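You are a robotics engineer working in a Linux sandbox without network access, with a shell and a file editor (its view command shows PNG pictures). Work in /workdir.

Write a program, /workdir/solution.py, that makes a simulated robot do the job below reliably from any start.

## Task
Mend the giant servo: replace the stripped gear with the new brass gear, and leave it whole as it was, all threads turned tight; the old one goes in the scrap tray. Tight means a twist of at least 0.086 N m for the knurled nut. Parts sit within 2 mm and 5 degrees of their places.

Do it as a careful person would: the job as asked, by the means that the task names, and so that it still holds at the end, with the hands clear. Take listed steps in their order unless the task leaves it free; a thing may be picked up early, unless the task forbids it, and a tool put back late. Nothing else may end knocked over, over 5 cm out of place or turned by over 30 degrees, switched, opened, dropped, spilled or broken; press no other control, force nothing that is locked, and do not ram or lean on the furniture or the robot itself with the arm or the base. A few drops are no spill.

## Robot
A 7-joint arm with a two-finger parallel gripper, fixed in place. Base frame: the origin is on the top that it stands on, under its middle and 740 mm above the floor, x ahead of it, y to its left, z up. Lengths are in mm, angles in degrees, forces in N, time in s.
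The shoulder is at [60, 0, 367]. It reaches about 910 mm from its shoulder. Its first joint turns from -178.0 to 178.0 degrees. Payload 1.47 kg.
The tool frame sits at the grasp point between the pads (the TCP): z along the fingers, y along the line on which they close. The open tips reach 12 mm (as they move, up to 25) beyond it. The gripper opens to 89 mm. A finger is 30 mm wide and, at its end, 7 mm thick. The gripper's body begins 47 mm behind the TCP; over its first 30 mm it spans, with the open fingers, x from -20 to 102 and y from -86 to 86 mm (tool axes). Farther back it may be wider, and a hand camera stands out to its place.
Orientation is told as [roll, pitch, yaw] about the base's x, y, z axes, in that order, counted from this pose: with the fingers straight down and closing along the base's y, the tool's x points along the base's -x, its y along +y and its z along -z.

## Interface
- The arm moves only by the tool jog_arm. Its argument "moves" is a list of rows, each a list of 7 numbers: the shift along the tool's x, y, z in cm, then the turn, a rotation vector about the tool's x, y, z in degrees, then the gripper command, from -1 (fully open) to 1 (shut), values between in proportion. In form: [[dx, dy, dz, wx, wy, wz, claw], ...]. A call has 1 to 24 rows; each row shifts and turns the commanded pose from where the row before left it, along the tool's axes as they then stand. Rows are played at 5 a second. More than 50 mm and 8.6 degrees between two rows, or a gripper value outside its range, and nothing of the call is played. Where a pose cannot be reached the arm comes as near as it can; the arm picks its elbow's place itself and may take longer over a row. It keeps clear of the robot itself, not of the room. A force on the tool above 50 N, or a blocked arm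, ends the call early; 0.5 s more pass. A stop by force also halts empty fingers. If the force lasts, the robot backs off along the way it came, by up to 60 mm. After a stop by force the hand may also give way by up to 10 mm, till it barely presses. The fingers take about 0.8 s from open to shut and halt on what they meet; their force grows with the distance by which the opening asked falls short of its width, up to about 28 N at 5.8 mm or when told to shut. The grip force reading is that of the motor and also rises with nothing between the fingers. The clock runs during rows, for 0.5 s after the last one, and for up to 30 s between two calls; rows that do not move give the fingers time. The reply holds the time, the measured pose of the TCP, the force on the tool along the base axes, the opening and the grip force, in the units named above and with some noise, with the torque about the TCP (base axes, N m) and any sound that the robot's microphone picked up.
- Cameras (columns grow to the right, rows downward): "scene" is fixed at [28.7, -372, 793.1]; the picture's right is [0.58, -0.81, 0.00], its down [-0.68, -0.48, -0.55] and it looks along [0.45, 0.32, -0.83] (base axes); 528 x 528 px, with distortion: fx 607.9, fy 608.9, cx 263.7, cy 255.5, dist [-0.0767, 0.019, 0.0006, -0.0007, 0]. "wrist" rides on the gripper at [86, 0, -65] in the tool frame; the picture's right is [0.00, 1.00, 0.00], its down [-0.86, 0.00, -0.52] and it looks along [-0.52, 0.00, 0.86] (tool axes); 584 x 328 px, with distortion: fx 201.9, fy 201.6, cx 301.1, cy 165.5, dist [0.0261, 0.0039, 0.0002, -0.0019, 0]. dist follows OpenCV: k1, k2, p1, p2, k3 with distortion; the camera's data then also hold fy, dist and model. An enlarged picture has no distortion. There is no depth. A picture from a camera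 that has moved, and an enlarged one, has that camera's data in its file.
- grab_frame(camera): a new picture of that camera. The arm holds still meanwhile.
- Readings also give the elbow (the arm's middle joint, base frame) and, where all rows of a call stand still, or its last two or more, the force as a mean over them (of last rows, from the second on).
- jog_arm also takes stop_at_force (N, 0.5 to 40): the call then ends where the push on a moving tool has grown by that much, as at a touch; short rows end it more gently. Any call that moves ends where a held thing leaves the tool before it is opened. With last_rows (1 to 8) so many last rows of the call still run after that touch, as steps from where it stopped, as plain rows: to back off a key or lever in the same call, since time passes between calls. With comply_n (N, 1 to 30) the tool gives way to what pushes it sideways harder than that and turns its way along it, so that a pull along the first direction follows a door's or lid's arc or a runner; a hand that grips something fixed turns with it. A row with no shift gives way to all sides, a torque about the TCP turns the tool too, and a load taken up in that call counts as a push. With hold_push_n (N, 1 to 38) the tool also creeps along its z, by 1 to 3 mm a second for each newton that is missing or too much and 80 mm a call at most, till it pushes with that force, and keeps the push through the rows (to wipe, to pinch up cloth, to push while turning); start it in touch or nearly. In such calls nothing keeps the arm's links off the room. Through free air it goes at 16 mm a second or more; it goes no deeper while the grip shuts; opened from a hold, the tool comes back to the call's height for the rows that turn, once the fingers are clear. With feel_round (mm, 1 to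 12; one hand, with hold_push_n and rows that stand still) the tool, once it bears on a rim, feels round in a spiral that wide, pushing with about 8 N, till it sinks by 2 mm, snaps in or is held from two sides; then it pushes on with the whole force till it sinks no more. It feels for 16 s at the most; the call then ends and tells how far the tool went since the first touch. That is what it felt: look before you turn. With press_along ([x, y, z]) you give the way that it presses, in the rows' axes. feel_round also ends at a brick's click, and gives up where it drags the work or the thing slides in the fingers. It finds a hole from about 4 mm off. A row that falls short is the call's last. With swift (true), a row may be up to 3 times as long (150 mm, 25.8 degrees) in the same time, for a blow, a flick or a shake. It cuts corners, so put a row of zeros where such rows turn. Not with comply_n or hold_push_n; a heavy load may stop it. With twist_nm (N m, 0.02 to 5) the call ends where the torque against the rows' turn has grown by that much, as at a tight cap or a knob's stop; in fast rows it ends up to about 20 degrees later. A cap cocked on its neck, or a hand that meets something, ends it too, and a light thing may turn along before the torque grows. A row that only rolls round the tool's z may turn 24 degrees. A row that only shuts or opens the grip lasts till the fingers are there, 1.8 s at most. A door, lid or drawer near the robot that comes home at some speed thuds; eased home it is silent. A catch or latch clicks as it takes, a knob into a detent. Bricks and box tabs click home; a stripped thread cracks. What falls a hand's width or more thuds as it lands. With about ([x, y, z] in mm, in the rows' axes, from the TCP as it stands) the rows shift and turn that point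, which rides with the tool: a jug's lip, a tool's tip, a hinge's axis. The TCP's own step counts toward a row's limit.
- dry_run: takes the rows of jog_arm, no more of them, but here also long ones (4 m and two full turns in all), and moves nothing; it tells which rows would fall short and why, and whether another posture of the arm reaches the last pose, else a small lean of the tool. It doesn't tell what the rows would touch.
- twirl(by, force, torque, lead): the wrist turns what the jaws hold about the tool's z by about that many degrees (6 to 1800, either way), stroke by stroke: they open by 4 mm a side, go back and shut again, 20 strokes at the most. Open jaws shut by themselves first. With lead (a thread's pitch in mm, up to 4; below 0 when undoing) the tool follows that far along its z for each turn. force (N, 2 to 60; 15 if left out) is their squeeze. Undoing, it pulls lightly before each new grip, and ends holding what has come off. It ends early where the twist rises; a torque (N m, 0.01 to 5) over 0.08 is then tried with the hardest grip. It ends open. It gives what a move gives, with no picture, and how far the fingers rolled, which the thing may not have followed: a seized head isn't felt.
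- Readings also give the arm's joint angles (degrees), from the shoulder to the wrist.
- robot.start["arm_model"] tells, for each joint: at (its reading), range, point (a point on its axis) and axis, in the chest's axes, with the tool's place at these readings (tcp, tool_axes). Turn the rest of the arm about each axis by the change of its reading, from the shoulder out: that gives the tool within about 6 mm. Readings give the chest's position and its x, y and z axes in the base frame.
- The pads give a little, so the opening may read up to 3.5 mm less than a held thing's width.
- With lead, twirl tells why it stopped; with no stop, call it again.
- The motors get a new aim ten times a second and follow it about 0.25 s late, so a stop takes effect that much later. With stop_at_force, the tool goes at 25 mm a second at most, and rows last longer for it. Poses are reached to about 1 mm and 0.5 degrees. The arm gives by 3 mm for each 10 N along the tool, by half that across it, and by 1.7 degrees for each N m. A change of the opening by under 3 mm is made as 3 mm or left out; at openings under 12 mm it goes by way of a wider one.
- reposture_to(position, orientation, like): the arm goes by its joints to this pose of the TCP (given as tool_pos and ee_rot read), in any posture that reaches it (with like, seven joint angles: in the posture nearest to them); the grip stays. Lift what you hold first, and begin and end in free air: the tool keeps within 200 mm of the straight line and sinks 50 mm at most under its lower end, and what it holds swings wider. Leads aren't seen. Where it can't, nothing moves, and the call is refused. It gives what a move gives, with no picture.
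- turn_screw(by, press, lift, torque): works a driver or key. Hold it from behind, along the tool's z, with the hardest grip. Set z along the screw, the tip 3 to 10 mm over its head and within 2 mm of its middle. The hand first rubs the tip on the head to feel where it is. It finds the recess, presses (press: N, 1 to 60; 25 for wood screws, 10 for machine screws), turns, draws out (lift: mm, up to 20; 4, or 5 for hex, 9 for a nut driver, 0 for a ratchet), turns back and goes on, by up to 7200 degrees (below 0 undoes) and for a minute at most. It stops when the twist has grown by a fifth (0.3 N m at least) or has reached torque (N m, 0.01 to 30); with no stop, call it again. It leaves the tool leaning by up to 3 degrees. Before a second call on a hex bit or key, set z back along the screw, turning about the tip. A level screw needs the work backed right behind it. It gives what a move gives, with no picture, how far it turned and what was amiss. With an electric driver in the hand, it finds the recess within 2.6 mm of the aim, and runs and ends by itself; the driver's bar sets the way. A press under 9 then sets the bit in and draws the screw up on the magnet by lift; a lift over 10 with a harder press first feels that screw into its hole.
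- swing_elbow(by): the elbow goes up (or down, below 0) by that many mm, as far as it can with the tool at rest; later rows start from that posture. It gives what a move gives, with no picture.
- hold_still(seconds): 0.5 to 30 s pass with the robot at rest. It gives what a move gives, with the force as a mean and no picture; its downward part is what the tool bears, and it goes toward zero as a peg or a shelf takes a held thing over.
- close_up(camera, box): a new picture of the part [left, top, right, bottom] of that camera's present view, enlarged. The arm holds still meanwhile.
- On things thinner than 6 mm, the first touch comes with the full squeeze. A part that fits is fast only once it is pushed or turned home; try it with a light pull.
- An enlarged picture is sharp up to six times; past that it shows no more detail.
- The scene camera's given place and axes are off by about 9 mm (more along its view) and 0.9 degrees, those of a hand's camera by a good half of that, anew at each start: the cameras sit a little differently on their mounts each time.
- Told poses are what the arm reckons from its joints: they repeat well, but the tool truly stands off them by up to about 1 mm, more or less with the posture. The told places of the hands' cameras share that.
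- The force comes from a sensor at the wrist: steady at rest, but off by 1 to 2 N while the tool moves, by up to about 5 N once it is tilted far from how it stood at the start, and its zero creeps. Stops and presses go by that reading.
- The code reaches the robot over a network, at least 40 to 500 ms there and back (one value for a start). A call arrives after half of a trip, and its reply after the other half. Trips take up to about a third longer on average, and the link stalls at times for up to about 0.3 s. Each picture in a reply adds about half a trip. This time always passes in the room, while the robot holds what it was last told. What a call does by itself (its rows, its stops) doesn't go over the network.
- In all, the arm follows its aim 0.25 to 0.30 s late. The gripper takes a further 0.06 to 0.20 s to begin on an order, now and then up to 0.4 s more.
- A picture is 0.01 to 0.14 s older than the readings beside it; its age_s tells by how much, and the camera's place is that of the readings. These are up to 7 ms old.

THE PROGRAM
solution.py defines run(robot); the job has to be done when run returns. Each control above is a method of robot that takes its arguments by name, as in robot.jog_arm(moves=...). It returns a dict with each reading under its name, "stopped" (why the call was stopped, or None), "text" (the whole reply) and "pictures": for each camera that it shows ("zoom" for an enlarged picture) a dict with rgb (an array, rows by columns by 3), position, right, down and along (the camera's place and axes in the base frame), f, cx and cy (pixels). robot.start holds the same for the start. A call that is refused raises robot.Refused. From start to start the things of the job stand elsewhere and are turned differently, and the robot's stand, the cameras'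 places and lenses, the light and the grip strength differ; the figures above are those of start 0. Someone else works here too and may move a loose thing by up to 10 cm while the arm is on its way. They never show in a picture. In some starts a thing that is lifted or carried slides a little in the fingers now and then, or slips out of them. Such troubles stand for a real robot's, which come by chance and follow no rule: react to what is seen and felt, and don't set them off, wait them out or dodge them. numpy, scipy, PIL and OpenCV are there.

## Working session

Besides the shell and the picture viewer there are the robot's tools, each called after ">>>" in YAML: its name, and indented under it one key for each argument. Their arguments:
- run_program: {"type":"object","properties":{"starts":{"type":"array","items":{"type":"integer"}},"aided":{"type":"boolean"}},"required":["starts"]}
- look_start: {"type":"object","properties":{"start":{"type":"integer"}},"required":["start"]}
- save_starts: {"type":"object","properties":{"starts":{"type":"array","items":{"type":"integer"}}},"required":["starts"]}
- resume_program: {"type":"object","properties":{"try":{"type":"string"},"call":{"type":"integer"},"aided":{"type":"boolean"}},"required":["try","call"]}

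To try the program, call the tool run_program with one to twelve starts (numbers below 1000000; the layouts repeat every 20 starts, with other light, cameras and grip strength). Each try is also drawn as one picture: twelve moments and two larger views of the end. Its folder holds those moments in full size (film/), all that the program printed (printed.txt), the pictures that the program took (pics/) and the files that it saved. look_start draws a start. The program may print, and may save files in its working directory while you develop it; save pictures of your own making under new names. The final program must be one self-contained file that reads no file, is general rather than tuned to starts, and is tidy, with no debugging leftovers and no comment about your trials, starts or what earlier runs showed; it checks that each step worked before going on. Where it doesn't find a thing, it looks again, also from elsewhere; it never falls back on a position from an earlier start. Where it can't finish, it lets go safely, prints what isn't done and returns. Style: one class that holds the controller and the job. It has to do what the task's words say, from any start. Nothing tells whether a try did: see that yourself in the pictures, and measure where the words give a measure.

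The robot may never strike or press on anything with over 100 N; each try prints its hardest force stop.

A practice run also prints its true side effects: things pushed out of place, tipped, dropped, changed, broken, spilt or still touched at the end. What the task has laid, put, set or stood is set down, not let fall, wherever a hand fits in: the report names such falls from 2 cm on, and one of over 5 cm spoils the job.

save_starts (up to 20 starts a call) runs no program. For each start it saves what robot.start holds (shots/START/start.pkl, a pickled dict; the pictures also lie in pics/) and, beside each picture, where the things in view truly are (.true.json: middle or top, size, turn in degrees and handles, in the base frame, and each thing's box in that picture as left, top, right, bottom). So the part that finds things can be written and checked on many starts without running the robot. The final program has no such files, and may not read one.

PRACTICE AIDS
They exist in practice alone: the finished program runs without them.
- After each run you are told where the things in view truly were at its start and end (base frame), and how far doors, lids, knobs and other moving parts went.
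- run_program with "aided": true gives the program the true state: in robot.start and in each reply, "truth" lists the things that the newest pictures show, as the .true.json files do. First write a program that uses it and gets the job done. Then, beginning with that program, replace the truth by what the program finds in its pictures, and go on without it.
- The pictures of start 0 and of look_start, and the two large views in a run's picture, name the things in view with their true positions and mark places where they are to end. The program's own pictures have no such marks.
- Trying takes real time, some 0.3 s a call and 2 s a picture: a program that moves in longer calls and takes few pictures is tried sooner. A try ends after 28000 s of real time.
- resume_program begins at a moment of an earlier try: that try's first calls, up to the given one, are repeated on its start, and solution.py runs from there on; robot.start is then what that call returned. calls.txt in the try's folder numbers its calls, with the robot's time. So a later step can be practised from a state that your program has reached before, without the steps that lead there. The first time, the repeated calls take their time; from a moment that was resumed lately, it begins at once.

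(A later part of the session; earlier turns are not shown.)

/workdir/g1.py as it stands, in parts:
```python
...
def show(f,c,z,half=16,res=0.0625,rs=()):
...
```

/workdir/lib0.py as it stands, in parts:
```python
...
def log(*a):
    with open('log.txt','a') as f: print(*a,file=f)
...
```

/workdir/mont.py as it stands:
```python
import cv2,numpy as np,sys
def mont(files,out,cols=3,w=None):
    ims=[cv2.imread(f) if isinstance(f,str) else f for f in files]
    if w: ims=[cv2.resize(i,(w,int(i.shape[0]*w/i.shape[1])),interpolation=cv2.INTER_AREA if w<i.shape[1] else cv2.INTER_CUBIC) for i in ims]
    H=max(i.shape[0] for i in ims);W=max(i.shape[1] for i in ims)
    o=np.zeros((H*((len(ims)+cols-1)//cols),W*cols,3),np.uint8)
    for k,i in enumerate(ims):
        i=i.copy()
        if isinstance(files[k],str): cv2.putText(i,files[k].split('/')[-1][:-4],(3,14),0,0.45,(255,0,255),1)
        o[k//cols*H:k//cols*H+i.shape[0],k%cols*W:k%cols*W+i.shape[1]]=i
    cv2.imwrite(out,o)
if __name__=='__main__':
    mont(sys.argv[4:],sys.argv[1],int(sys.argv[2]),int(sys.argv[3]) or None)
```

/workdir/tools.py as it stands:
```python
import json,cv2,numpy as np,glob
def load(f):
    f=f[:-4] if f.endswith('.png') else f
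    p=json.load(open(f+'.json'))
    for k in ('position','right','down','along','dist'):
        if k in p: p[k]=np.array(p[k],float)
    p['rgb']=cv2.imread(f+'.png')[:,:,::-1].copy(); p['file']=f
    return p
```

View /workdir/my/a.png

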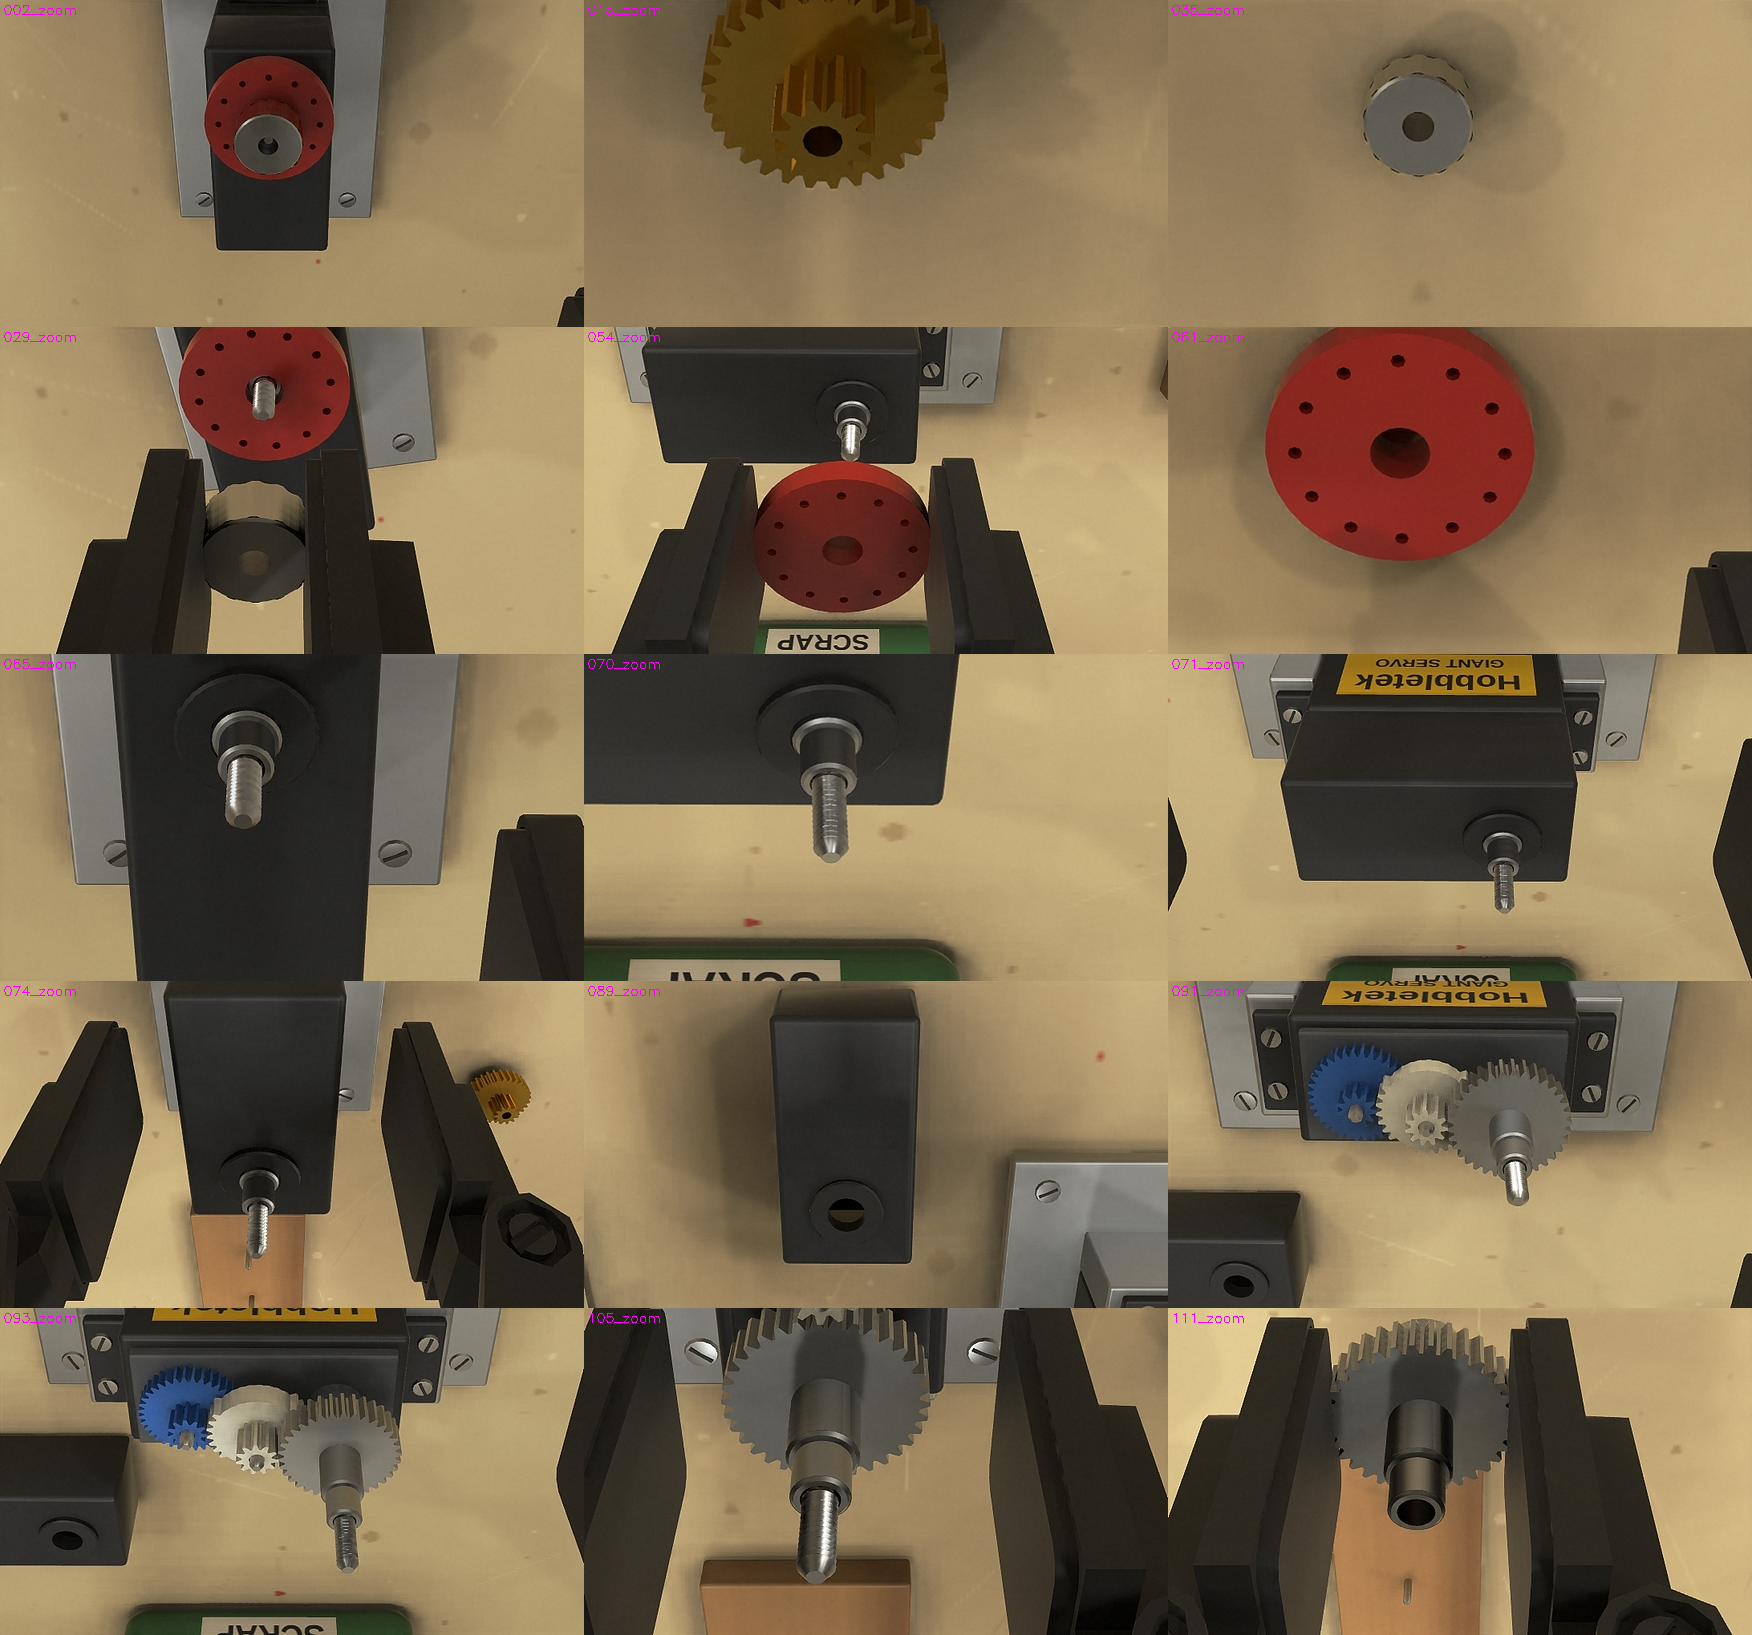

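View /workdir/my/b.png

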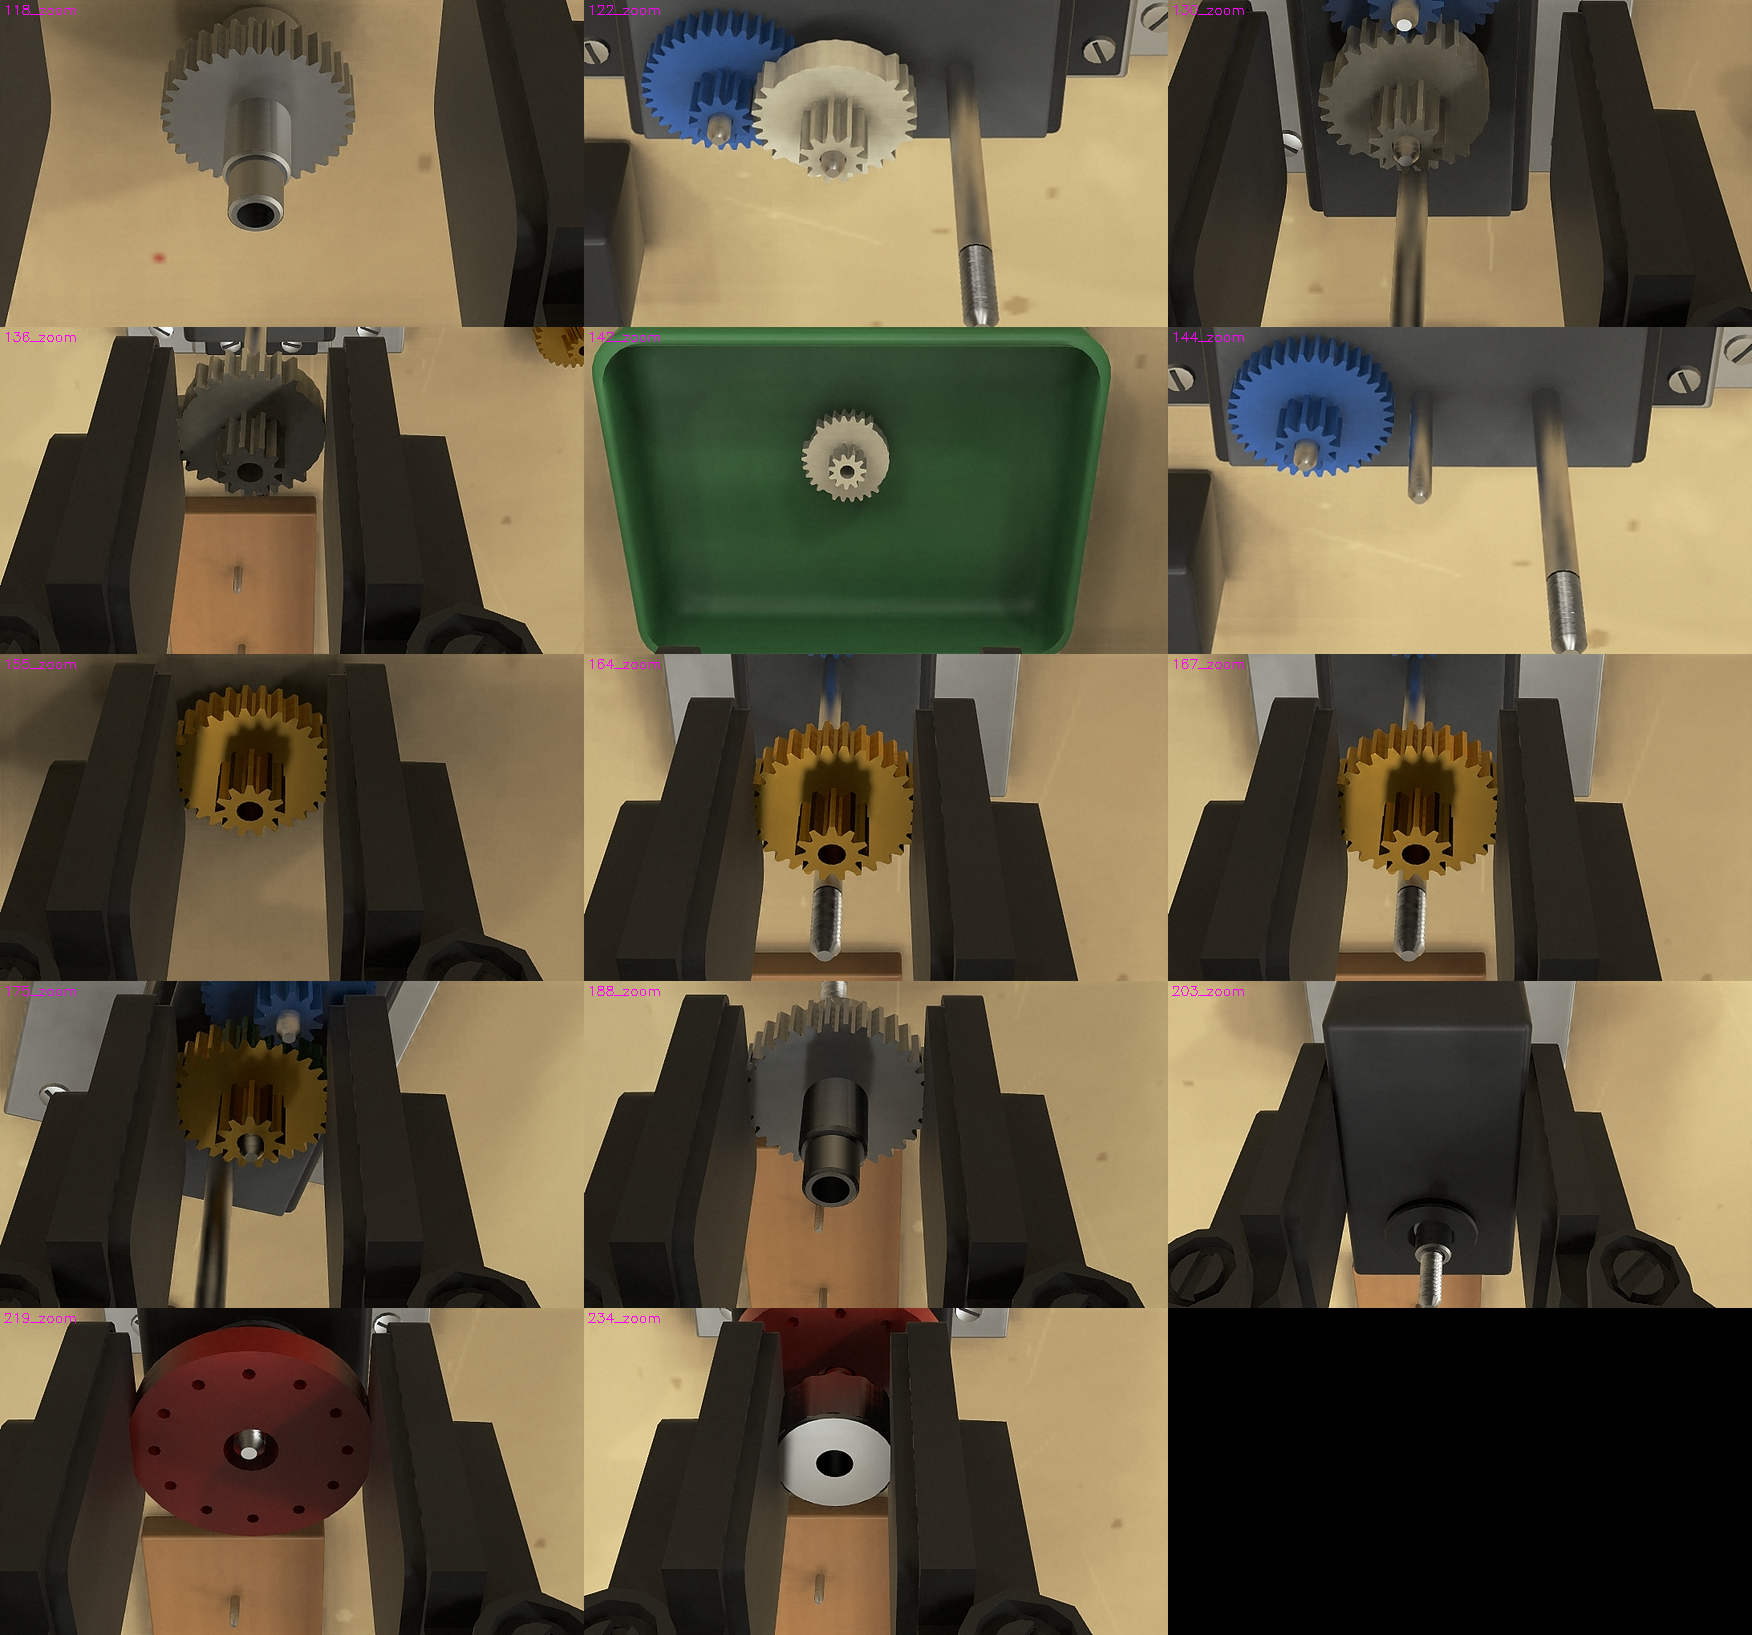

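```bash
cd /workdir; cat g1.py; cat runs/009_start12/pics/118_zoom.json; echo; cat runs/013_start12/pics/168_wrist.json; echo; tail -5 runs/013_start12/calls.txt | cut -c1-600; cat runs/013_start12/log.txt | cut -c1-220 | head -70; python3 v0.py | tail -16 | head -3
```

```text
from v0 import *
from mont import mont
fix=np.load('my/fix12.npy')[:6]
def show(f,c,z,half=16,res=0.0625,rs=()):
    v=mk(load(f),fix); im=rect(v,c,half,res,z)[:,:,::-1].copy()
    im=(255*(im/255.)**0.75).astype(np.uint8)
    h=int(half/res)
    for k in range(-int(half),int(half)+1):
        L=8 if k%5 else 16
        cv2.line(im,(h+int(k/res),0),(h+int(k/res),L),(0,255,0),1); cv2.line(im,(0,h+int(k/res)),(L,h+int(k/res)),(0,255,0),1)
    cv2.drawMarker(im,(h,h),(0,255,0),0,8)
    for r in rs: cv2.circle(im,(h,h),int(round(r/res)),(255,0,255),1)
    cv2.putText(im,f'{f[-8:]} z={z}',(20,500),0,.5,(0,255,0))
    return im
if __name__=='__main__':
    R='runs/009_start12/pics/'
    ims=[show(R+'155_zoom',(424,-286),16),show(R+'155_zoom',(424,-286),10),show(R+'122_zoom',(480.5,-202),65),show(R+'122_zoom',(480.5,-202),59),
     show(R+'118_zoom',(621,-202),31),show(R+'118_zoom',(621,-202),16),show(R+'144_zoom',(496,-202),54),show('runs/004_start12/pics/004_zoom',(464,-202),93)]
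    mont(ims,'my/a.png',4)
{"position": [745.2, -200.5, 125.5], "right": [-0.0002, -1.0, 0.0022], "down": [-0.8566, 0.0013, 0.516], "along": [-0.516, -0.0017, -0.8566], "f": 1188.1, "cx": 296.4, "cy": -212.8, "age_s": 0.035}
{"position": [566.2, -202.3, 167.8], "right": [0.0039, -1.0, 0.003], "down": [-0.8576, -0.0018, 0.5143], "along": [-0.5143, -0.0046, -0.8576], "f": 201.9, "cx": 301.1, "cy": 165.5, "fy": 201.6, "dist": [0.0261, 0.0039, 0.0002, -0.0019, 0], "model": "radial", "age_s": 0.038}
202 496.3 s jog_arm
203 497.9 s jog_arm
204 499.6 s jog_arm
205 499.8 s close_up
206 502.2 s jog_arm
pre 401.4 [479.1, -200.9, 97.2] [-0.1, -0.1, -162.3] F [0.4, 0.1, -0.1] Tz 0.0 gap 20.3 27.5  
ins 402.6 [479.2, -200.8, 96.7] [-0.1, -0.1, -162.3] F [0.3, 0.4, 0.0] Tz 0.01 gap 20.3 28.1  stopped in row 3: the force on the tool changed by as much as was aske
   T brass gear [479.0, -202.0, 76.0] [21.0, 20.0, 16.0] -127.0 0 [67.0, 84.0]
push 407.2 [480.9, -200.8, 78.3] [0.0, 0.0, -162.3] F [0.18, 0.14, 3.07] Tz 0.0 gap 20.3 28.1 {'the tool went since the first touch': [1.4, 0.2, -18.5]} stopped in row 8: it sank and bears again, or is held from two side
   T motor gear [496.0, -202.0, 54.0] [22.0, 21.0, 10.0] 0.0 0 [49.0, 59.0]
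   T brass gear [481.0, -202.0, 57.0] [21.0, 20.0, 16.0] -127.0 0 [49.0, 65.0]
more 408.4 [481.1, -200.8, 78.3] [0.0, 0.1, -162.3] F [0.2, -0.3, 0.2] Tz 0.0 gap 20.3 27.9  stopped in row 2: the force on the tool changed by as much as was aske
   T motor gear [496.0, -202.0, 54.0] [22.0, 21.0, 10.0] 0.0 0 [49.0, 59.0]
   T brass gear [481.0, -202.0, 57.0] [21.0, 20.0, 16.0] -127.0 0 [49.0, 65.0]
   T motor gear [496.0, -202.0, 54.0] [22.0, 21.0, 10.0] 0.0 0 [49.0, 59.0]
   T brass gear [481.0, -202.0, 57.0] [21.0, 20.0, 16.0] -127.0 0 [49.0, 65.0]
   T output gear [621.0, -202.0, 16.0] [25.0, 24.0, 31.0] 0.0 0 [0.0, 31.0]
   T round servo horn [621.0, -290.0, 4.0] [32.0, 32.0, 8.0] 0.0 0 [0.0, 8.0]
   T gear cover [556.0, -121.0, 14.0] [64.0, 33.0, 27.0] 0.0 0 [0.0, 27.0]
   T knurled nut [560.0, -291.0, 6.0] [16.0, 16.0, 11.0] 112.0 0 [0.0, 11.0]
at 415.9 [620.6, -201.2, 36.5] [-0.2, 0.1, 179.9] F [0.2, 0.4, -0.1] Tz 0.0 gap 38.3 0.0  
grip 417.6 [620.6, -201.2, 36.6] [-0.2, 0.1, 179.9] F [0.18, 0.16, 0.01] Tz 0.0 gap 24.1 27.8  
   T output gear [464.0, -203.0, 139.0] [25.0, 24.0, 31.0] 0.0 0 [123.0, 154.0]
pre 425.2 [463.4, -202.5, 129.9] [-0.2, 0.1, 179.9] F [0.1, 0.1, -0.3] Tz 0.01 gap 24.1 28.0  
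ins 426.8 [463.2, -202.6, 126.6] [-0.2, 0.1, 179.9] F [0.3, 0.1, 0.1] Tz 0.0 gap 24.1 27.9  stopped in row 4: the force on the tool changed by as much as was aske
   T output gear [463.0, -203.0, 106.0] [25.0, 24.0, 31.0] 0.0 0 [90.0, 121.0]
push 429.4 [463.7, -202.8, 126.8] [-0.2, 0.1, 179.9] F [-1.48, 0.8, 5.05] Tz 0.01 gap 24.1 27.9  
   T output gear [464.0, -203.0, 106.0] [25.0, 24.0, 31.0] 0.0 0 [90.0, 121.0]
   T motor gear [496.0, -202.0, 54.0] [22.0, 21.0, 10.0] 0.0 0 [49.0, 59.0]
   T brass gear [481.0, -202.0, 57.0] [21.0, 20.0, 16.0] -127.0 0 [49.0, 65.0]
   T output gear [463.0, -210.0, 101.0] [25.0, 24.0, 31.0] -2.0 31 [80.0, 121.0]
   T round servo horn [621.0, -290.0, 4.0] [32.0, 32.0, 8.0] 0.0 0 [0.0, 8.0]
   T gear cover [556.0, -121.0, 14.0] [64.0, 33.0, 27.0] 0.0 0 [0.0, 27.0]
   T knurled nut [560.0, -291.0, 6.0] [16.0, 16.0, 11.0] 112.0 0 [0.0, 11.0]
at 436.6 [559.4, -119.6, 34.9] [-0.2, 0.1, 179.9] F [0.3, 0.4, -0.1] Tz -0.01 gap 47.3 0.0  
grip 438.3 [559.4, -119.6, 35.0] [-0.2, 0.1, 179.9] F [0.22, 0.25, -0.09] Tz 0.0 gap 33.1 28.0  
   T gear cover [480.0, -201.0, 136.0] [64.0, 33.0, 27.0] 0.0 0 [123.0, 150.0]
pre 444.2 [484.7, -203.5, 130.4] [0.4, 0.1, -179.9] F [1.1, -2.8, 2.8] Tz 0.05 gap 32.8 28.2  
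ins 452.1 [483.4, -200.9, 83.8] [0.0, 0.0, -179.9] F [-0.2, 0.5, 0.1] Tz -0.01 gap 32.8 28.0  stopped in row 8: the force on the tool changed by as much as was aske
   T gear cover [480.0, -202.0, 62.0] [64.0, 33.0, 27.0] 0.0 0 [49.0, 76.0]
push 454.8 [483.6, -201.0, 83.7] [0.0, -0.2, -179.9] F [-1.85, 0.86, 4.95] Tz -0.02 gap 32.8 27.9  
   T gear cover [481.0, -202.0, 62.0] [64.0, 33.0, 27.0] 0.0 0 [49.0, 76.0]
push 457.1 [483.8, -201.0, 83.5] [0.1, -0.5, -179.9] F [-3.73, 1.7, 11.24] Tz -0.03 gap 32.8 27.7  
   T gear cover [481.0, -202.0, 62.0] [64.0, 33.0, 27.0] 0.0 1 [48.0, 76.0]
push 459.4 [484.3, -201.3, 83.1] [0.2, -0.8, -179.9] F [-5.62, 2.21, 19.46] Tz -0.05 gap 32.8 28.1  
   T gear cover [481.0, -202.0, 62.0] [64.0, 33.0, 27.0] 0.0 1 [48.0, 76.0]
   T motor gear [496.0, -202.0, 54.0] [22.0, 21.0, 10.0] 0.0 0 [49.0, 59.0]
   T brass gear [481.0, -202.0, 57.0] [21.0, 20.0, 16.0] -127.0 0 [49.0, 65.0]
   T output gear [464.0, -202.0, 65.0] [25.0, 24.0, 31.0] 23.0 0 [49.0, 80.0]
   T round servo horn [621.0, -290.0, 4.0] [32.0, 32.0, 8.0] 0.0 0 [0.0, 8.0]
   T gear cover [480.0, -202.0, 61.0] [64.0, 33.0, 27.0] 0.0 0 [47.0, 74.0]
   T knurled nut [560.0, -291.0, 6.0] [16.0, 16.0, 11.0] 112.0 0 [0.0, 11.0]
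at 467.4 [621.1, -289.7, 23.3] [0.0, 0.5, -179.9] F [-3.2, 1.1, 7.1] Tz 0.02 gap 45.5 1.7  
grip 469.2 [622.6, -293.0, 24.7] [0.2, 0.9, 179.8] F [-1.66, -1.68, 7.91] Tz 0.05 gap 31.9 27.9  
   T round servo horn [462.0, -203.0, 131.0] [32.0, 32.0, 8.0] 0.0 0 [127.0, 135.0]
pre 475.5 [462.2, -201.8, 111.2] [-0.1, 0.7, 179.9] F [0.5, 0.5, -0.5] Tz 0.0 gap 31.9 27.7  
ins 477.5 [462.8, -201.3, 104.9] [-0.1, 0.7, 179.9] F [0.2, 0.2, 0.1] Tz 0.0 gap 31.9 28.1  stopped in row 7: the force on the tool changed by as much as was aske
   T round servo horn [463.0, -202.0, 84.0] [32.0, 32.0, 8.0] 0.0 0 [80.0, 88.0]
push 480.2 [463.3, -201.5, 104.8] [0.0, 0.8, 179.9] F [-0.89, 0.45, 4.61] Tz 0.0 gap 31.9 27.4  
   T round servo horn [463.0, -202.0, 84.0] [32.0, 32.0, 8.0] 0.0 0 [80.0, 88.0]
push 482.5 [463.6, -201.9, 104.6] [0.0, 1.0, -180.0] F [-2.72, 2.09, 11.64] Tz 0.0 gap 31.9 27.3  
   T round servo horn [464.0, -203.0, 84.0] [32.0, 32.0, 8.0] 0.0 0 [80.0, 88.0]
   T motor gear [496.0, -202.0, 54.0] [22.0, 21.0, 10.0] 0.0 0 [49.0, 59.0]
   T brass gear [481.0, -202.0, 57.0] [21.0, 20.0, 16.0] -127.0 0 [49.0, 65.0]
   T output gear [464.0, -202.0, 65.0] [25.0, 24.0, 31.0] 23.0 0 [49.0, 80.0]
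   T round servo horn [464.0, -202.0, 78.0] [32.0, 32.0, 8.0] -2.0 0 [74.0, 82.0]
   T gear cover [480.0, -202.0, 61.0] [64.0, 33.0, 27.0] 0.0 0 [47.0, 74.0]
   T knurled nut [560.0, -291.0, 6.0] [16.0, 16.0, 11.0] 112.0 0 [0.0, 11.0]
at 490.1 [558.6, -290.7, 24.6] [0.0, -0.1, -180.0] F [-3.2, 1.6, 6.1] Tz 0.04 gap 29.9 1.5  
grip 492.0 [559.8, -291.1, 24.9] [0.0, 0.1, 180.0] F [-1.25, 0.91, 5.57] Tz 0.0 gap 14.8 27.5  
   T knurled nut [463.0, -202.0, 136.0] [16.0, 16.0, 11.0] 112.0 1 [130.0, 141.0]
pre 497.9 [462.7, -200.8, 116.1] [-0.1, 0.0, -180.0] F [0.2, 0.3, -0.3] Tz 0.0 gap 14.8 27.7  
ins 499.6 [463.6, -201.6, 110.9] [0.0, 0.1, -180.0] F [1.0, -0.3, -0.3] Tz 0.01 gap 14.8 28.0  stopped in row 5: the force on the tool changed by as much as was aske
   T knurled nut [464.0, -202.0, 92.0] [16.0, 16.0, 11.0] 112.0 0 [86.0, 97.0]
push 502.2 [463.6, -201.6, 110.9] [0.0, 0.2, -179.9] F [1.91, 0.46, 3.07] Tz 0.0 gap 14.8 28.2  
ics/072_zoom 12 12 [ 458.16 -210.24   12.29]
[   3.191    4.454    2.85    -0.777    0.667   -0.656  463.237 -202.683
    0.675   12.459]
```

```bash
cd /workdir; cat > g2.py <<'E'
from g1 import *
R='runs/009_start12/pics/';Q='runs/008_start12/pics/'
ims=[show(R+'155_zoom',(424,-286),16),show(R+'155_zoom',(424,-286),10),show(R+'118_zoom',(621,-202),31),show(R+'118_zoom',(621,-202),16),
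 show('runs/007_start12/pics/035_zoom',(560,-291),11),show(Q+'061_zoom',(621,-290),8,half=20,res=20/256),show(Q+'089_zoom',(556,-121),26,half=40,res=40/256),show('runs/004_start12/pics/002_zoom',(480,-202),6,half=80,res=80/256)]
mont(ims,'my/a.png',4)
E
python3 g2.py; ls runs/004_start12/pics | grep png | tr '\n' ' '
```

```text
000_scene.png 000_wrist.png 002_zoom.png 004_zoom.png 005_wrist.png 008_zoom.png 010_zoom.png 011_zoom.png 015_zoom.png 020_zoom.png 021_zoom.png 028_wrist.png 029_zoom.png 
```

View /workdir/my/a.png

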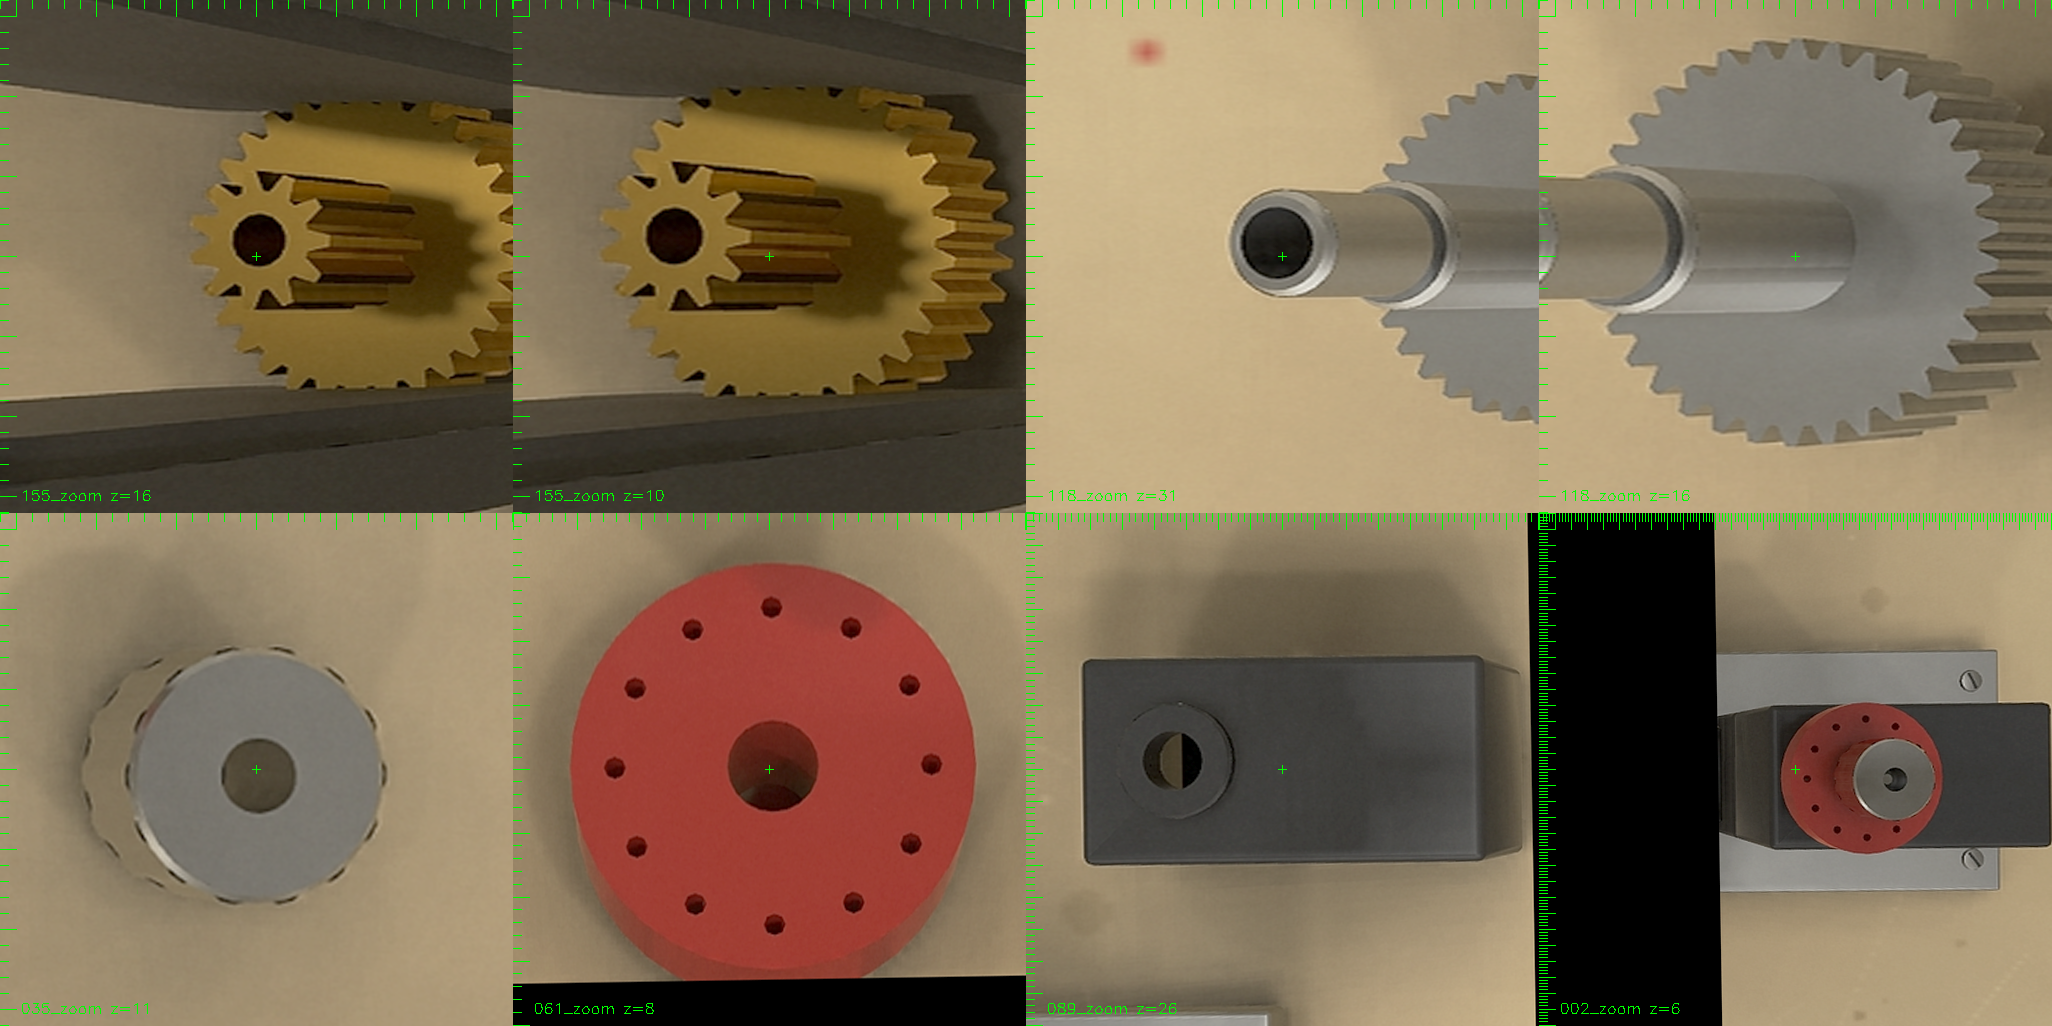

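```bash
cd /workdir; cat > vis.py <<'E'
from types import SimpleNamespace as Record
import cv2
import numpy as np
from scipy.optimize import least_squares, minimize
from scipy.spatial.transform import Rotation

def frame(place=(0, 0, 0), turn=(0, 0, 0)):
    pose = np.eye(4)
    pose[:3, :3] = Rotation.from_rotvec(np.asarray(turn, float), degrees=True).as_matrix()
    pose[:3, 3] = place
    return pose
def upright(x, y, z, yaw=0.0):
    return frame((x, y, z), (0, 0, yaw))
def carry(pose, points):
    return np.asarray(points) @ pose[:3, :3].T + pose[:3, 3]
def outline(xy, z, step):
    """Edge elements (pairs of near points) along a closed polygon."""
    xy = np.vstack([xy, xy[:1]])
    run = np.concatenate([[0], np.cumsum(np.linalg.norm(np.diff(xy, axis=0), axis=1))])
    n = max(4, round(run[-1] / step))
    at = (np.arange(n)[:, None] + [0.45, 0.55]) * run[-1] / n
    return np.stack([np.interp(at, run, xy[:, 0]), np.interp(at, run, xy[:, 1]), np.full_like(at, z)], -1)
def polar(radius, degrees):
    return np.stack([radius * np.cos(np.radians(degrees)), radius * np.sin(np.radians(degrees))], -1)
def ring(radius, z, step, centre=(0, 0)):
    return outline(polar(radius, np.arange(0, 360, 2)) + centre, z, step)
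def teeth(count, root, tip, z, a=0.33, b=0.13):
    angles = (np.arange(count)[:, None] + [-a, -b, b, a]) * 360 / count
    corners = polar(np.array([root, tip, tip, root]), angles)
    flanks = corners.reshape(-1, 2, 2)
    ends = flanks[:, :1] + np.array([0.48, 0.52])[:, None] * (flanks[:, 1:] - flanks[:, :1])
    return np.dstack([ends, np.full(ends.shape[:2], z)])
def box(x0, x1, half, z, step):
    return outline(np.array([[x0, -half], [x1, -half], [x1, half], [x0, half]]), z, step)
def mkview(p, fix=np.eye(4)):
    axes = Rotation.from_matrix(np.stack([p['right'], p['down'], p['along']], 1))
    told = frame(p['position'], axes.as_rotvec(degrees=True))
    return Record(rgb=p['rgb'], told=told, pose=told @ fix, f=np.array([p['f'], p.get('fy', p['f'])]),
                  c=np.array([p['cx'], p['cy']]), dist=p.get('dist'), fields={})
def project(view, points):
    q = (np.asarray(points) - view.pose[:3, 3]) @ view.pose[:3, :3]
    n = q[..., :2] / np.maximum(q[..., 2:], 1e-3)
    return n * view.f + view.c
def sample(image, uv):
    flat = np.clip(uv, -9, 9999).astype(np.float32).reshape(-1, uv.shape[-2], 2)
    return cv2.remap(image, flat, None, cv2.INTER_LINEAR).reshape(uv.shape[:-1] + image.shape[2:])
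def edge_field(view, blur):
    if 0 not in view.fields:
        light = cv2.GaussianBlur(np.log(view.rgb.astype(np.float32) + 12), (0, 0), 1.0)
        slope = cv2.Sobel(light, -1, 1, 0) + 1j * cv2.Sobel(light, -1, 0, 1)
        slope = np.take_along_axis(slope, abs(slope).argmax(2)[..., None], 2)[..., 0]
        floor = max(2.5 * np.median(abs(slope)), 0.05)
        thin = cv2.Canny((slope.real * 1000).astype(np.int16), (slope.imag * 1000).astype(np.int16), 1000 * floor, 1500 * floor, L2gradient=True) > 0
        field = thin * np.minimum(1, abs(slope) / (3 * floor)) * np.exp(2j * np.angle(slope))
        view.fields[0] = np.dstack([field.real, field.imag]).astype(np.float32)
    if blur not in view.fields:
        view.fields[blur] = cv2.GaussianBlur(view.fields[0], (0, 0), blur) * np.float32(blur * np.sqrt(2 * np.pi))
    return view.fields[blur]
def match(view, edges, pose, blur, shifts=np.zeros((1, 3))):
    ends = carry(pose, edges)
    along = np.diff(project(view, ends), axis=1)[:, 0]
    twice = 2 * np.arctan2(along[:, 0], -along[:, 1])
    seen = sample(edge_field(view, blur), project(view, ends.mean(1) + shifts[:, None]))
    return (seen[..., 0] @ np.cos(twice) + seen[..., 1] @ np.sin(twice)) / len(edges)
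E
cat > t1.py <<'E'
from vis import *
from tools import load
f=np.load('my/fix12.npy'); FIX=frame(f[:3],f[3:6])
def V(s):
    r,k=s.split('/'); return mkview(load(f'runs/{int(r):03d}_start12/pics/{int(k):03d}_zoom'),FIX)
def fitgeo(name,v,build,x0,g0,sym):
    a=np.arange(-3,3.01,.2); S=np.stack(np.meshgrid(a,a,[0]),-1).reshape(-1,3); best=[]
    for yaw in np.arange(0,sym,sym/12):
        s=match(v,build(*g0),upright(*x0,yaw),2.5,S); best.append((s.max(),yaw,*S[s.argmax()][:2]))
    s,yaw,dx,dy=max(best); q=np.array([x0[0]+dx,x0[1]+dy,yaw,*g0])
    for bl in (2.5,1.2):
        sc=np.array([.2,.2,1]+[.05*max(min(abs(g),3),.4) for g in g0])
        r=minimize(lambda d:-match(v,build(*(q+d*sc)[3:]),upright(*(q+d*sc)[:2],x0[2],(q+d*sc)[2]),bl)[0],0*q,method='Nelder-Mead',options=dict(initial_simplex=np.vstack([0*q,np.eye(len(q))]),xatol=.01,fatol=1e-4,maxiter=3000)); q=q+r.x*sc
    print(name,round(s,2),round(-r.fun,2),q.round(2)); return q
if __name__=='__main__':
  for n in (34,35,36,37,38,40): fitgeo(f'out{n}',V('9/118'),lambda r,a:teeth(n,r-.7,r+.7,16,a+.1,a-.1),(621,-202,0),(11.9,.23),360/n)
  for s,x in (('9/118',(621,-202,0)),('9/105',(463.2,-202.7,49))):
    fitgeo('outbore',V(s),lambda r:ring(r,31,.3),x,(2.2,),1)
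    fitgeo('outrim',V(s),lambda r:ring(r,30.7,.3),x,(3.3,),1)
    fitgeo('outrim',V(s),lambda r:ring(r,31,.3),x,(2.9,),1)
  for s,x in (('9/155',(424,-286,0)),('4/15',(424,-286,0)),('9/122',(480,-202.5,49)),('9/130',(480,-202.5,49)),('8/91',(480,-202.5,49))):
    fitgeo(s+' wheel',V(s),lambda r,a:teeth(30,r-.7,r+.7,10,a+.1,a-.1),x,(10,.23),12)
    fitgeo(s+' pin',V(s),lambda r,a:teeth(10,r-.7,r+.7,16,a+.13,a-.13),x,(3.6,.23),36)
    fitgeo(s+' bore',V(s),lambda r:ring(r,16,.3),x,(1.7,),1)
  fitgeo('nut',V('7/35'),lambda r,b:np.vstack([ring(r,11,.5),ring(b,11,.3)]),(560,-291,0),(7.4,2.3),1)
  fitgeo('nut',V('4/4'),lambda r,b:np.vstack([ring(r,11,.5),ring(b,11,.3)]),(463.2,-202.7,82),(7.4,2.3),1)
  fitgeo('horn',V('8/61'),lambda r,b,h,k:np.vstack([ring(r,8,2),ring(b,8,1)]+[ring(h,8,.8,c) for c in polar(k,np.arange(12)*30)]),(621,-290,0),(15.9,3.5,.8,12.45),30)
  fitgeo('cover',V('8/89'),lambda a,b,w,r,h:np.vstack([box(a,b,w,25.5,2),ring(r,27,1),ring(h,27,1)]),(540,-121,0),(-15,48,16,9,4.6),1)
E
python3 t1.py
```

```text
out34 0.6 0.8 [ 6.2089e+02 -2.0114e+02  4.3900e+00  1.2140e+01  2.6000e-01]
out35 0.38 0.33 [ 6.2151e+02 -2.0114e+02  9.6000e+00  1.2190e+01  2.1000e-01]
out36 0.35 0.23 [ 6.2158e+02 -2.0109e+02 -6.9000e-01  1.1740e+01  2.3000e-01]
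out37 0.36 0.29 [ 6.2086e+02 -2.0120e+02  3.8300e+00  1.2060e+01  1.6000e-01]
out38 0.39 0.29 [ 6.2108e+02 -2.0113e+02  8.3500e+00  1.2120e+01  1.8000e-01]
out40 0.37 0.29 [ 6.2098e+02 -2.0116e+02  7.8400e+00  1.2130e+01  2.4000e-01]
outbore 1.15 1.02 [ 621.03 -201.19   -3.01    3.35]
outrim 1.36 1.02 [ 620.66 -201.18    1.32    3.37]
outrim 1.34 1.02 [ 621.03 -201.18   -1.41    3.36]
outbore 0.65 0.43 [ 464.16 -200.74    1.32    2.  ]
outrim 0.75 0.71 [ 4.6429e+02 -2.0102e+02  5.0000e-02  3.3800e+00]
outrim 0.69 0.6 [ 464.05 -201.01    1.47    3.05]
9/155 wheel 0.35 0.59 [ 4.2480e+02 -2.8504e+02  4.8900e+00  1.0220e+01  2.5000e-01]
9/155 pin 0.5 0.54 [ 4.2449e+02 -2.8461e+02  3.0350e+01  3.5300e+00  2.6000e-01]
9/155 bore 0.94 1.03 [ 424.16 -284.99    4.97    1.61]
4/15 wheel 0.7 0.84 [ 4.2193e+02 -2.8584e+02  4.0900e+00  1.0070e+01  2.9000e-01]
4/15 pin 0.6 0.6 [ 4.2207e+02 -2.8559e+02  2.0080e+01  3.5400e+00  2.6000e-01]
4/15 bore 1.0 1.01 [ 422.47 -285.84    1.84    1.65]
9/122 wheel 0.22 0.26 [ 4.8034e+02 -2.0408e+02  1.1150e+01  1.0120e+01  2.9000e-01]
9/122 pin 0.56 0.56 [ 4.8061e+02 -2.0269e+02  2.0290e+01  3.6200e+00  2.6000e-01]
9/122 bore 0.62 0.62 [ 480.4  -202.19    3.17    1.75]
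9/130 wheel 0.26 0.51 [ 4.8169e+02 -2.0106e+02  5.1600e+00  1.0340e+01  2.5000e-01]
9/130 pin 0.48 0.47 [ 4.8130e+02 -2.0132e+02  2.0500e+01  3.6500e+00  2.2000e-01]
9/130 bore 0.56 0.47 [ 481.23 -200.83    0.75    1.56]
8/91 wheel 0.06 0.11 [ 4.8129e+02 -1.9896e+02  1.6200e+00  1.0720e+01  1.0000e-02]
8/91 pin 0.45 0.54 [ 4.8092e+02 -2.0252e+02  2.1390e+01  3.5700e+00  2.6000e-01]
8/91 bore 0.8 0.84 [ 480.79 -201.79    0.85    1.79]
nut 0.99 0.89 [ 5.6018e+02 -2.9142e+02  1.5000e-01  7.6600e+00  2.3200e+00]
nut 1.1 0.98 [ 4.6217e+02 -2.0242e+02  2.7000e-01  7.5400e+00  2.3200e+00]
horn 0.87 0.99 [ 6.2128e+02 -2.8974e+02  5.9000e-01  1.5820e+01  3.5400e+00  7.7000e-01
  1.2370e+01]
cover 1.14 0.83 [ 539.5  -119.74    0.6   -14.92   48.23   16.12    8.91    4.55]
```

```bash
cd /workdir; cat > t2.py <<'E'
import pickle,json,numpy as np,cv2
from vis import *
def rays(view,uv):
    n=(np.asarray(uv,float)-view.c)/view.f
    if view.dist is not None:
        n=cv2.undistortPoints(n.reshape(-1,1,2),np.eye(3),np.array(view.dist,float)).reshape(n.shape)
    return np.concatenate([n,np.ones(n.shape[:-1]+(1,))],-1)@view.pose[:3,:3].T
def on_plane(view,uv,z):
    d=rays(view,uv); return view.pose[:3,3]+d*((z-view.pose[2,3])/d[...,2:])
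for s in range(40):
    st=pickle.load(open(f'shots/{s}/start.pkl','rb'))
    T={}
    for c in ('scene','wrist'):
        for t in json.load(open(f'shots/{s}/pics/000_{c}.true.json'))['things']:
            if 'centre' in t: T[t['name']]=t
    h=np.array(T['round servo horn']['centre']); line=f'{s:2d} '
    for c in ('scene','wrist'):
        v=mkview(st['pictures'][c]); L=np.log(v.rgb.astype(np.float32)+12)
        red=(L[...,0]-L[...,1]>0.55)&(L[...,1]-L[...,2]<0.35)
        n,lab,stt,cen=cv2.connectedComponentsWithStats(cv2.morphologyEx(red.astype(np.uint8),cv2.MORPH_CLOSE,np.ones((3,3)))); out=[]
        for i in range(1,n):
            P=on_plane(v,cen[i],80); d=(P-v.pose[:3,3])@v.pose[:3,2]
            size=max(stt[i,2:4])*d/v.f[0]
            if d<0 or not 18<size<60 or not 250<np.hypot(*P[:2])<850: continue
            pts=np.concatenate([np.c_[polar(r,np.arange(0,360,10))+P[:2],np.full(36,40)] for r in (50,70,90)])
            col=sample(L,project(v,pts)); y=np.median(col[:,0]-col[:,2])
            out.append((round(float(y),2),int(size),int(np.linalg.norm(P[:2]-h[:2]))))
        out.sort(reverse=True); line+=f'{c} {out[:3]} '
    print(line)
    if s in (0,8,17,18,4,2):
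        b=T['brass gear']; print('    brass',b['centre'],'board',T['pin board']['centre'],T['pin board']['yaw'],'horn',h,T['gear cover']['yaw'])
E
python3 t2.py
```

```text
 0 scene [(0.46, 32, 1), (0.25, 29, 232), (0.2, 24, 372)] wrist [(0.4, 38, 222), (0.4, 38, 4), (0.15, 29, 413)] 
    brass [246.0, -122.0, 16.0] board [241.0, -141.0, 9.0] -29.0 horn [414. -52.  78.] 0.0
 1 scene [(0.47, 32, 11), (0.29, 27, 352), (0.17, 26, 416)] wrist [(0.53, 32, 8), (0.26, 21, 459)] 
 2 scene [(0.5, 34, 9), (0.29, 29, 301)] wrist [(0.45, 30, 9)] 
    brass [235.0, 342.0, 8.0] board [256.0, 267.0, 9.0] 45.0 horn [400. 397.  78.] 45.0
 3 scene [(0.47, 33, 18), (0.23, 29, 303), (0.19, 26, 423)] wrist [(0.45, 32, 13), (0.2, 24, 528), (0.19, 33, 249)] 
 4 scene [(0.5, 31, 3), (0.25, 28, 306), (0.21, 24, 410)] wrist [(0.53, 36, 4), (0.3, 36, 297), (0.26, 26, 309)] 
    brass [234.0, -74.0, 8.0] board [220.0, 8.0, 9.0] 0.0 horn [414.  -2.  78.] 0.0
 5 scene [(0.49, 33, 13), (0.24, 29, 282), (0.21, 24, 455)] wrist [(0.44, 38, 5), (0.25, 22, 305), (0.23, 19, 304)] 
 6 scene [(0.4, 33, 15), (0.18, 26, 312), (0.14, 26, 406)] wrist [(0.48, 34, 8), (0.23, 40, 258), (0.21, 27, 296)] 
 7 scene [(0.49, 31, 10), (0.21, 28, 276), (0.2, 24, 468)] wrist [(0.49, 38, 4), (0.25, 42, 273)] 
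 8 scene [(0.52, 32, 5), (0.32, 28, 200), (0.24, 27, 333)] wrist [(0.55, 39, 8), (0.35, 20, 250), (0.34, 25, 223)] Traceback (most recent call last):
  File "/workdir/t2.py", line 31, in <module>
    b=T['brass gear']; print('    brass',b['centre'],'board',T['pin board']['centre'],T['pin board']['yaw'],'horn',h,T['gear cover']['yaw'])
                                                             ~^^^^^^^^^^^^^
KeyError: 'pin board'
```

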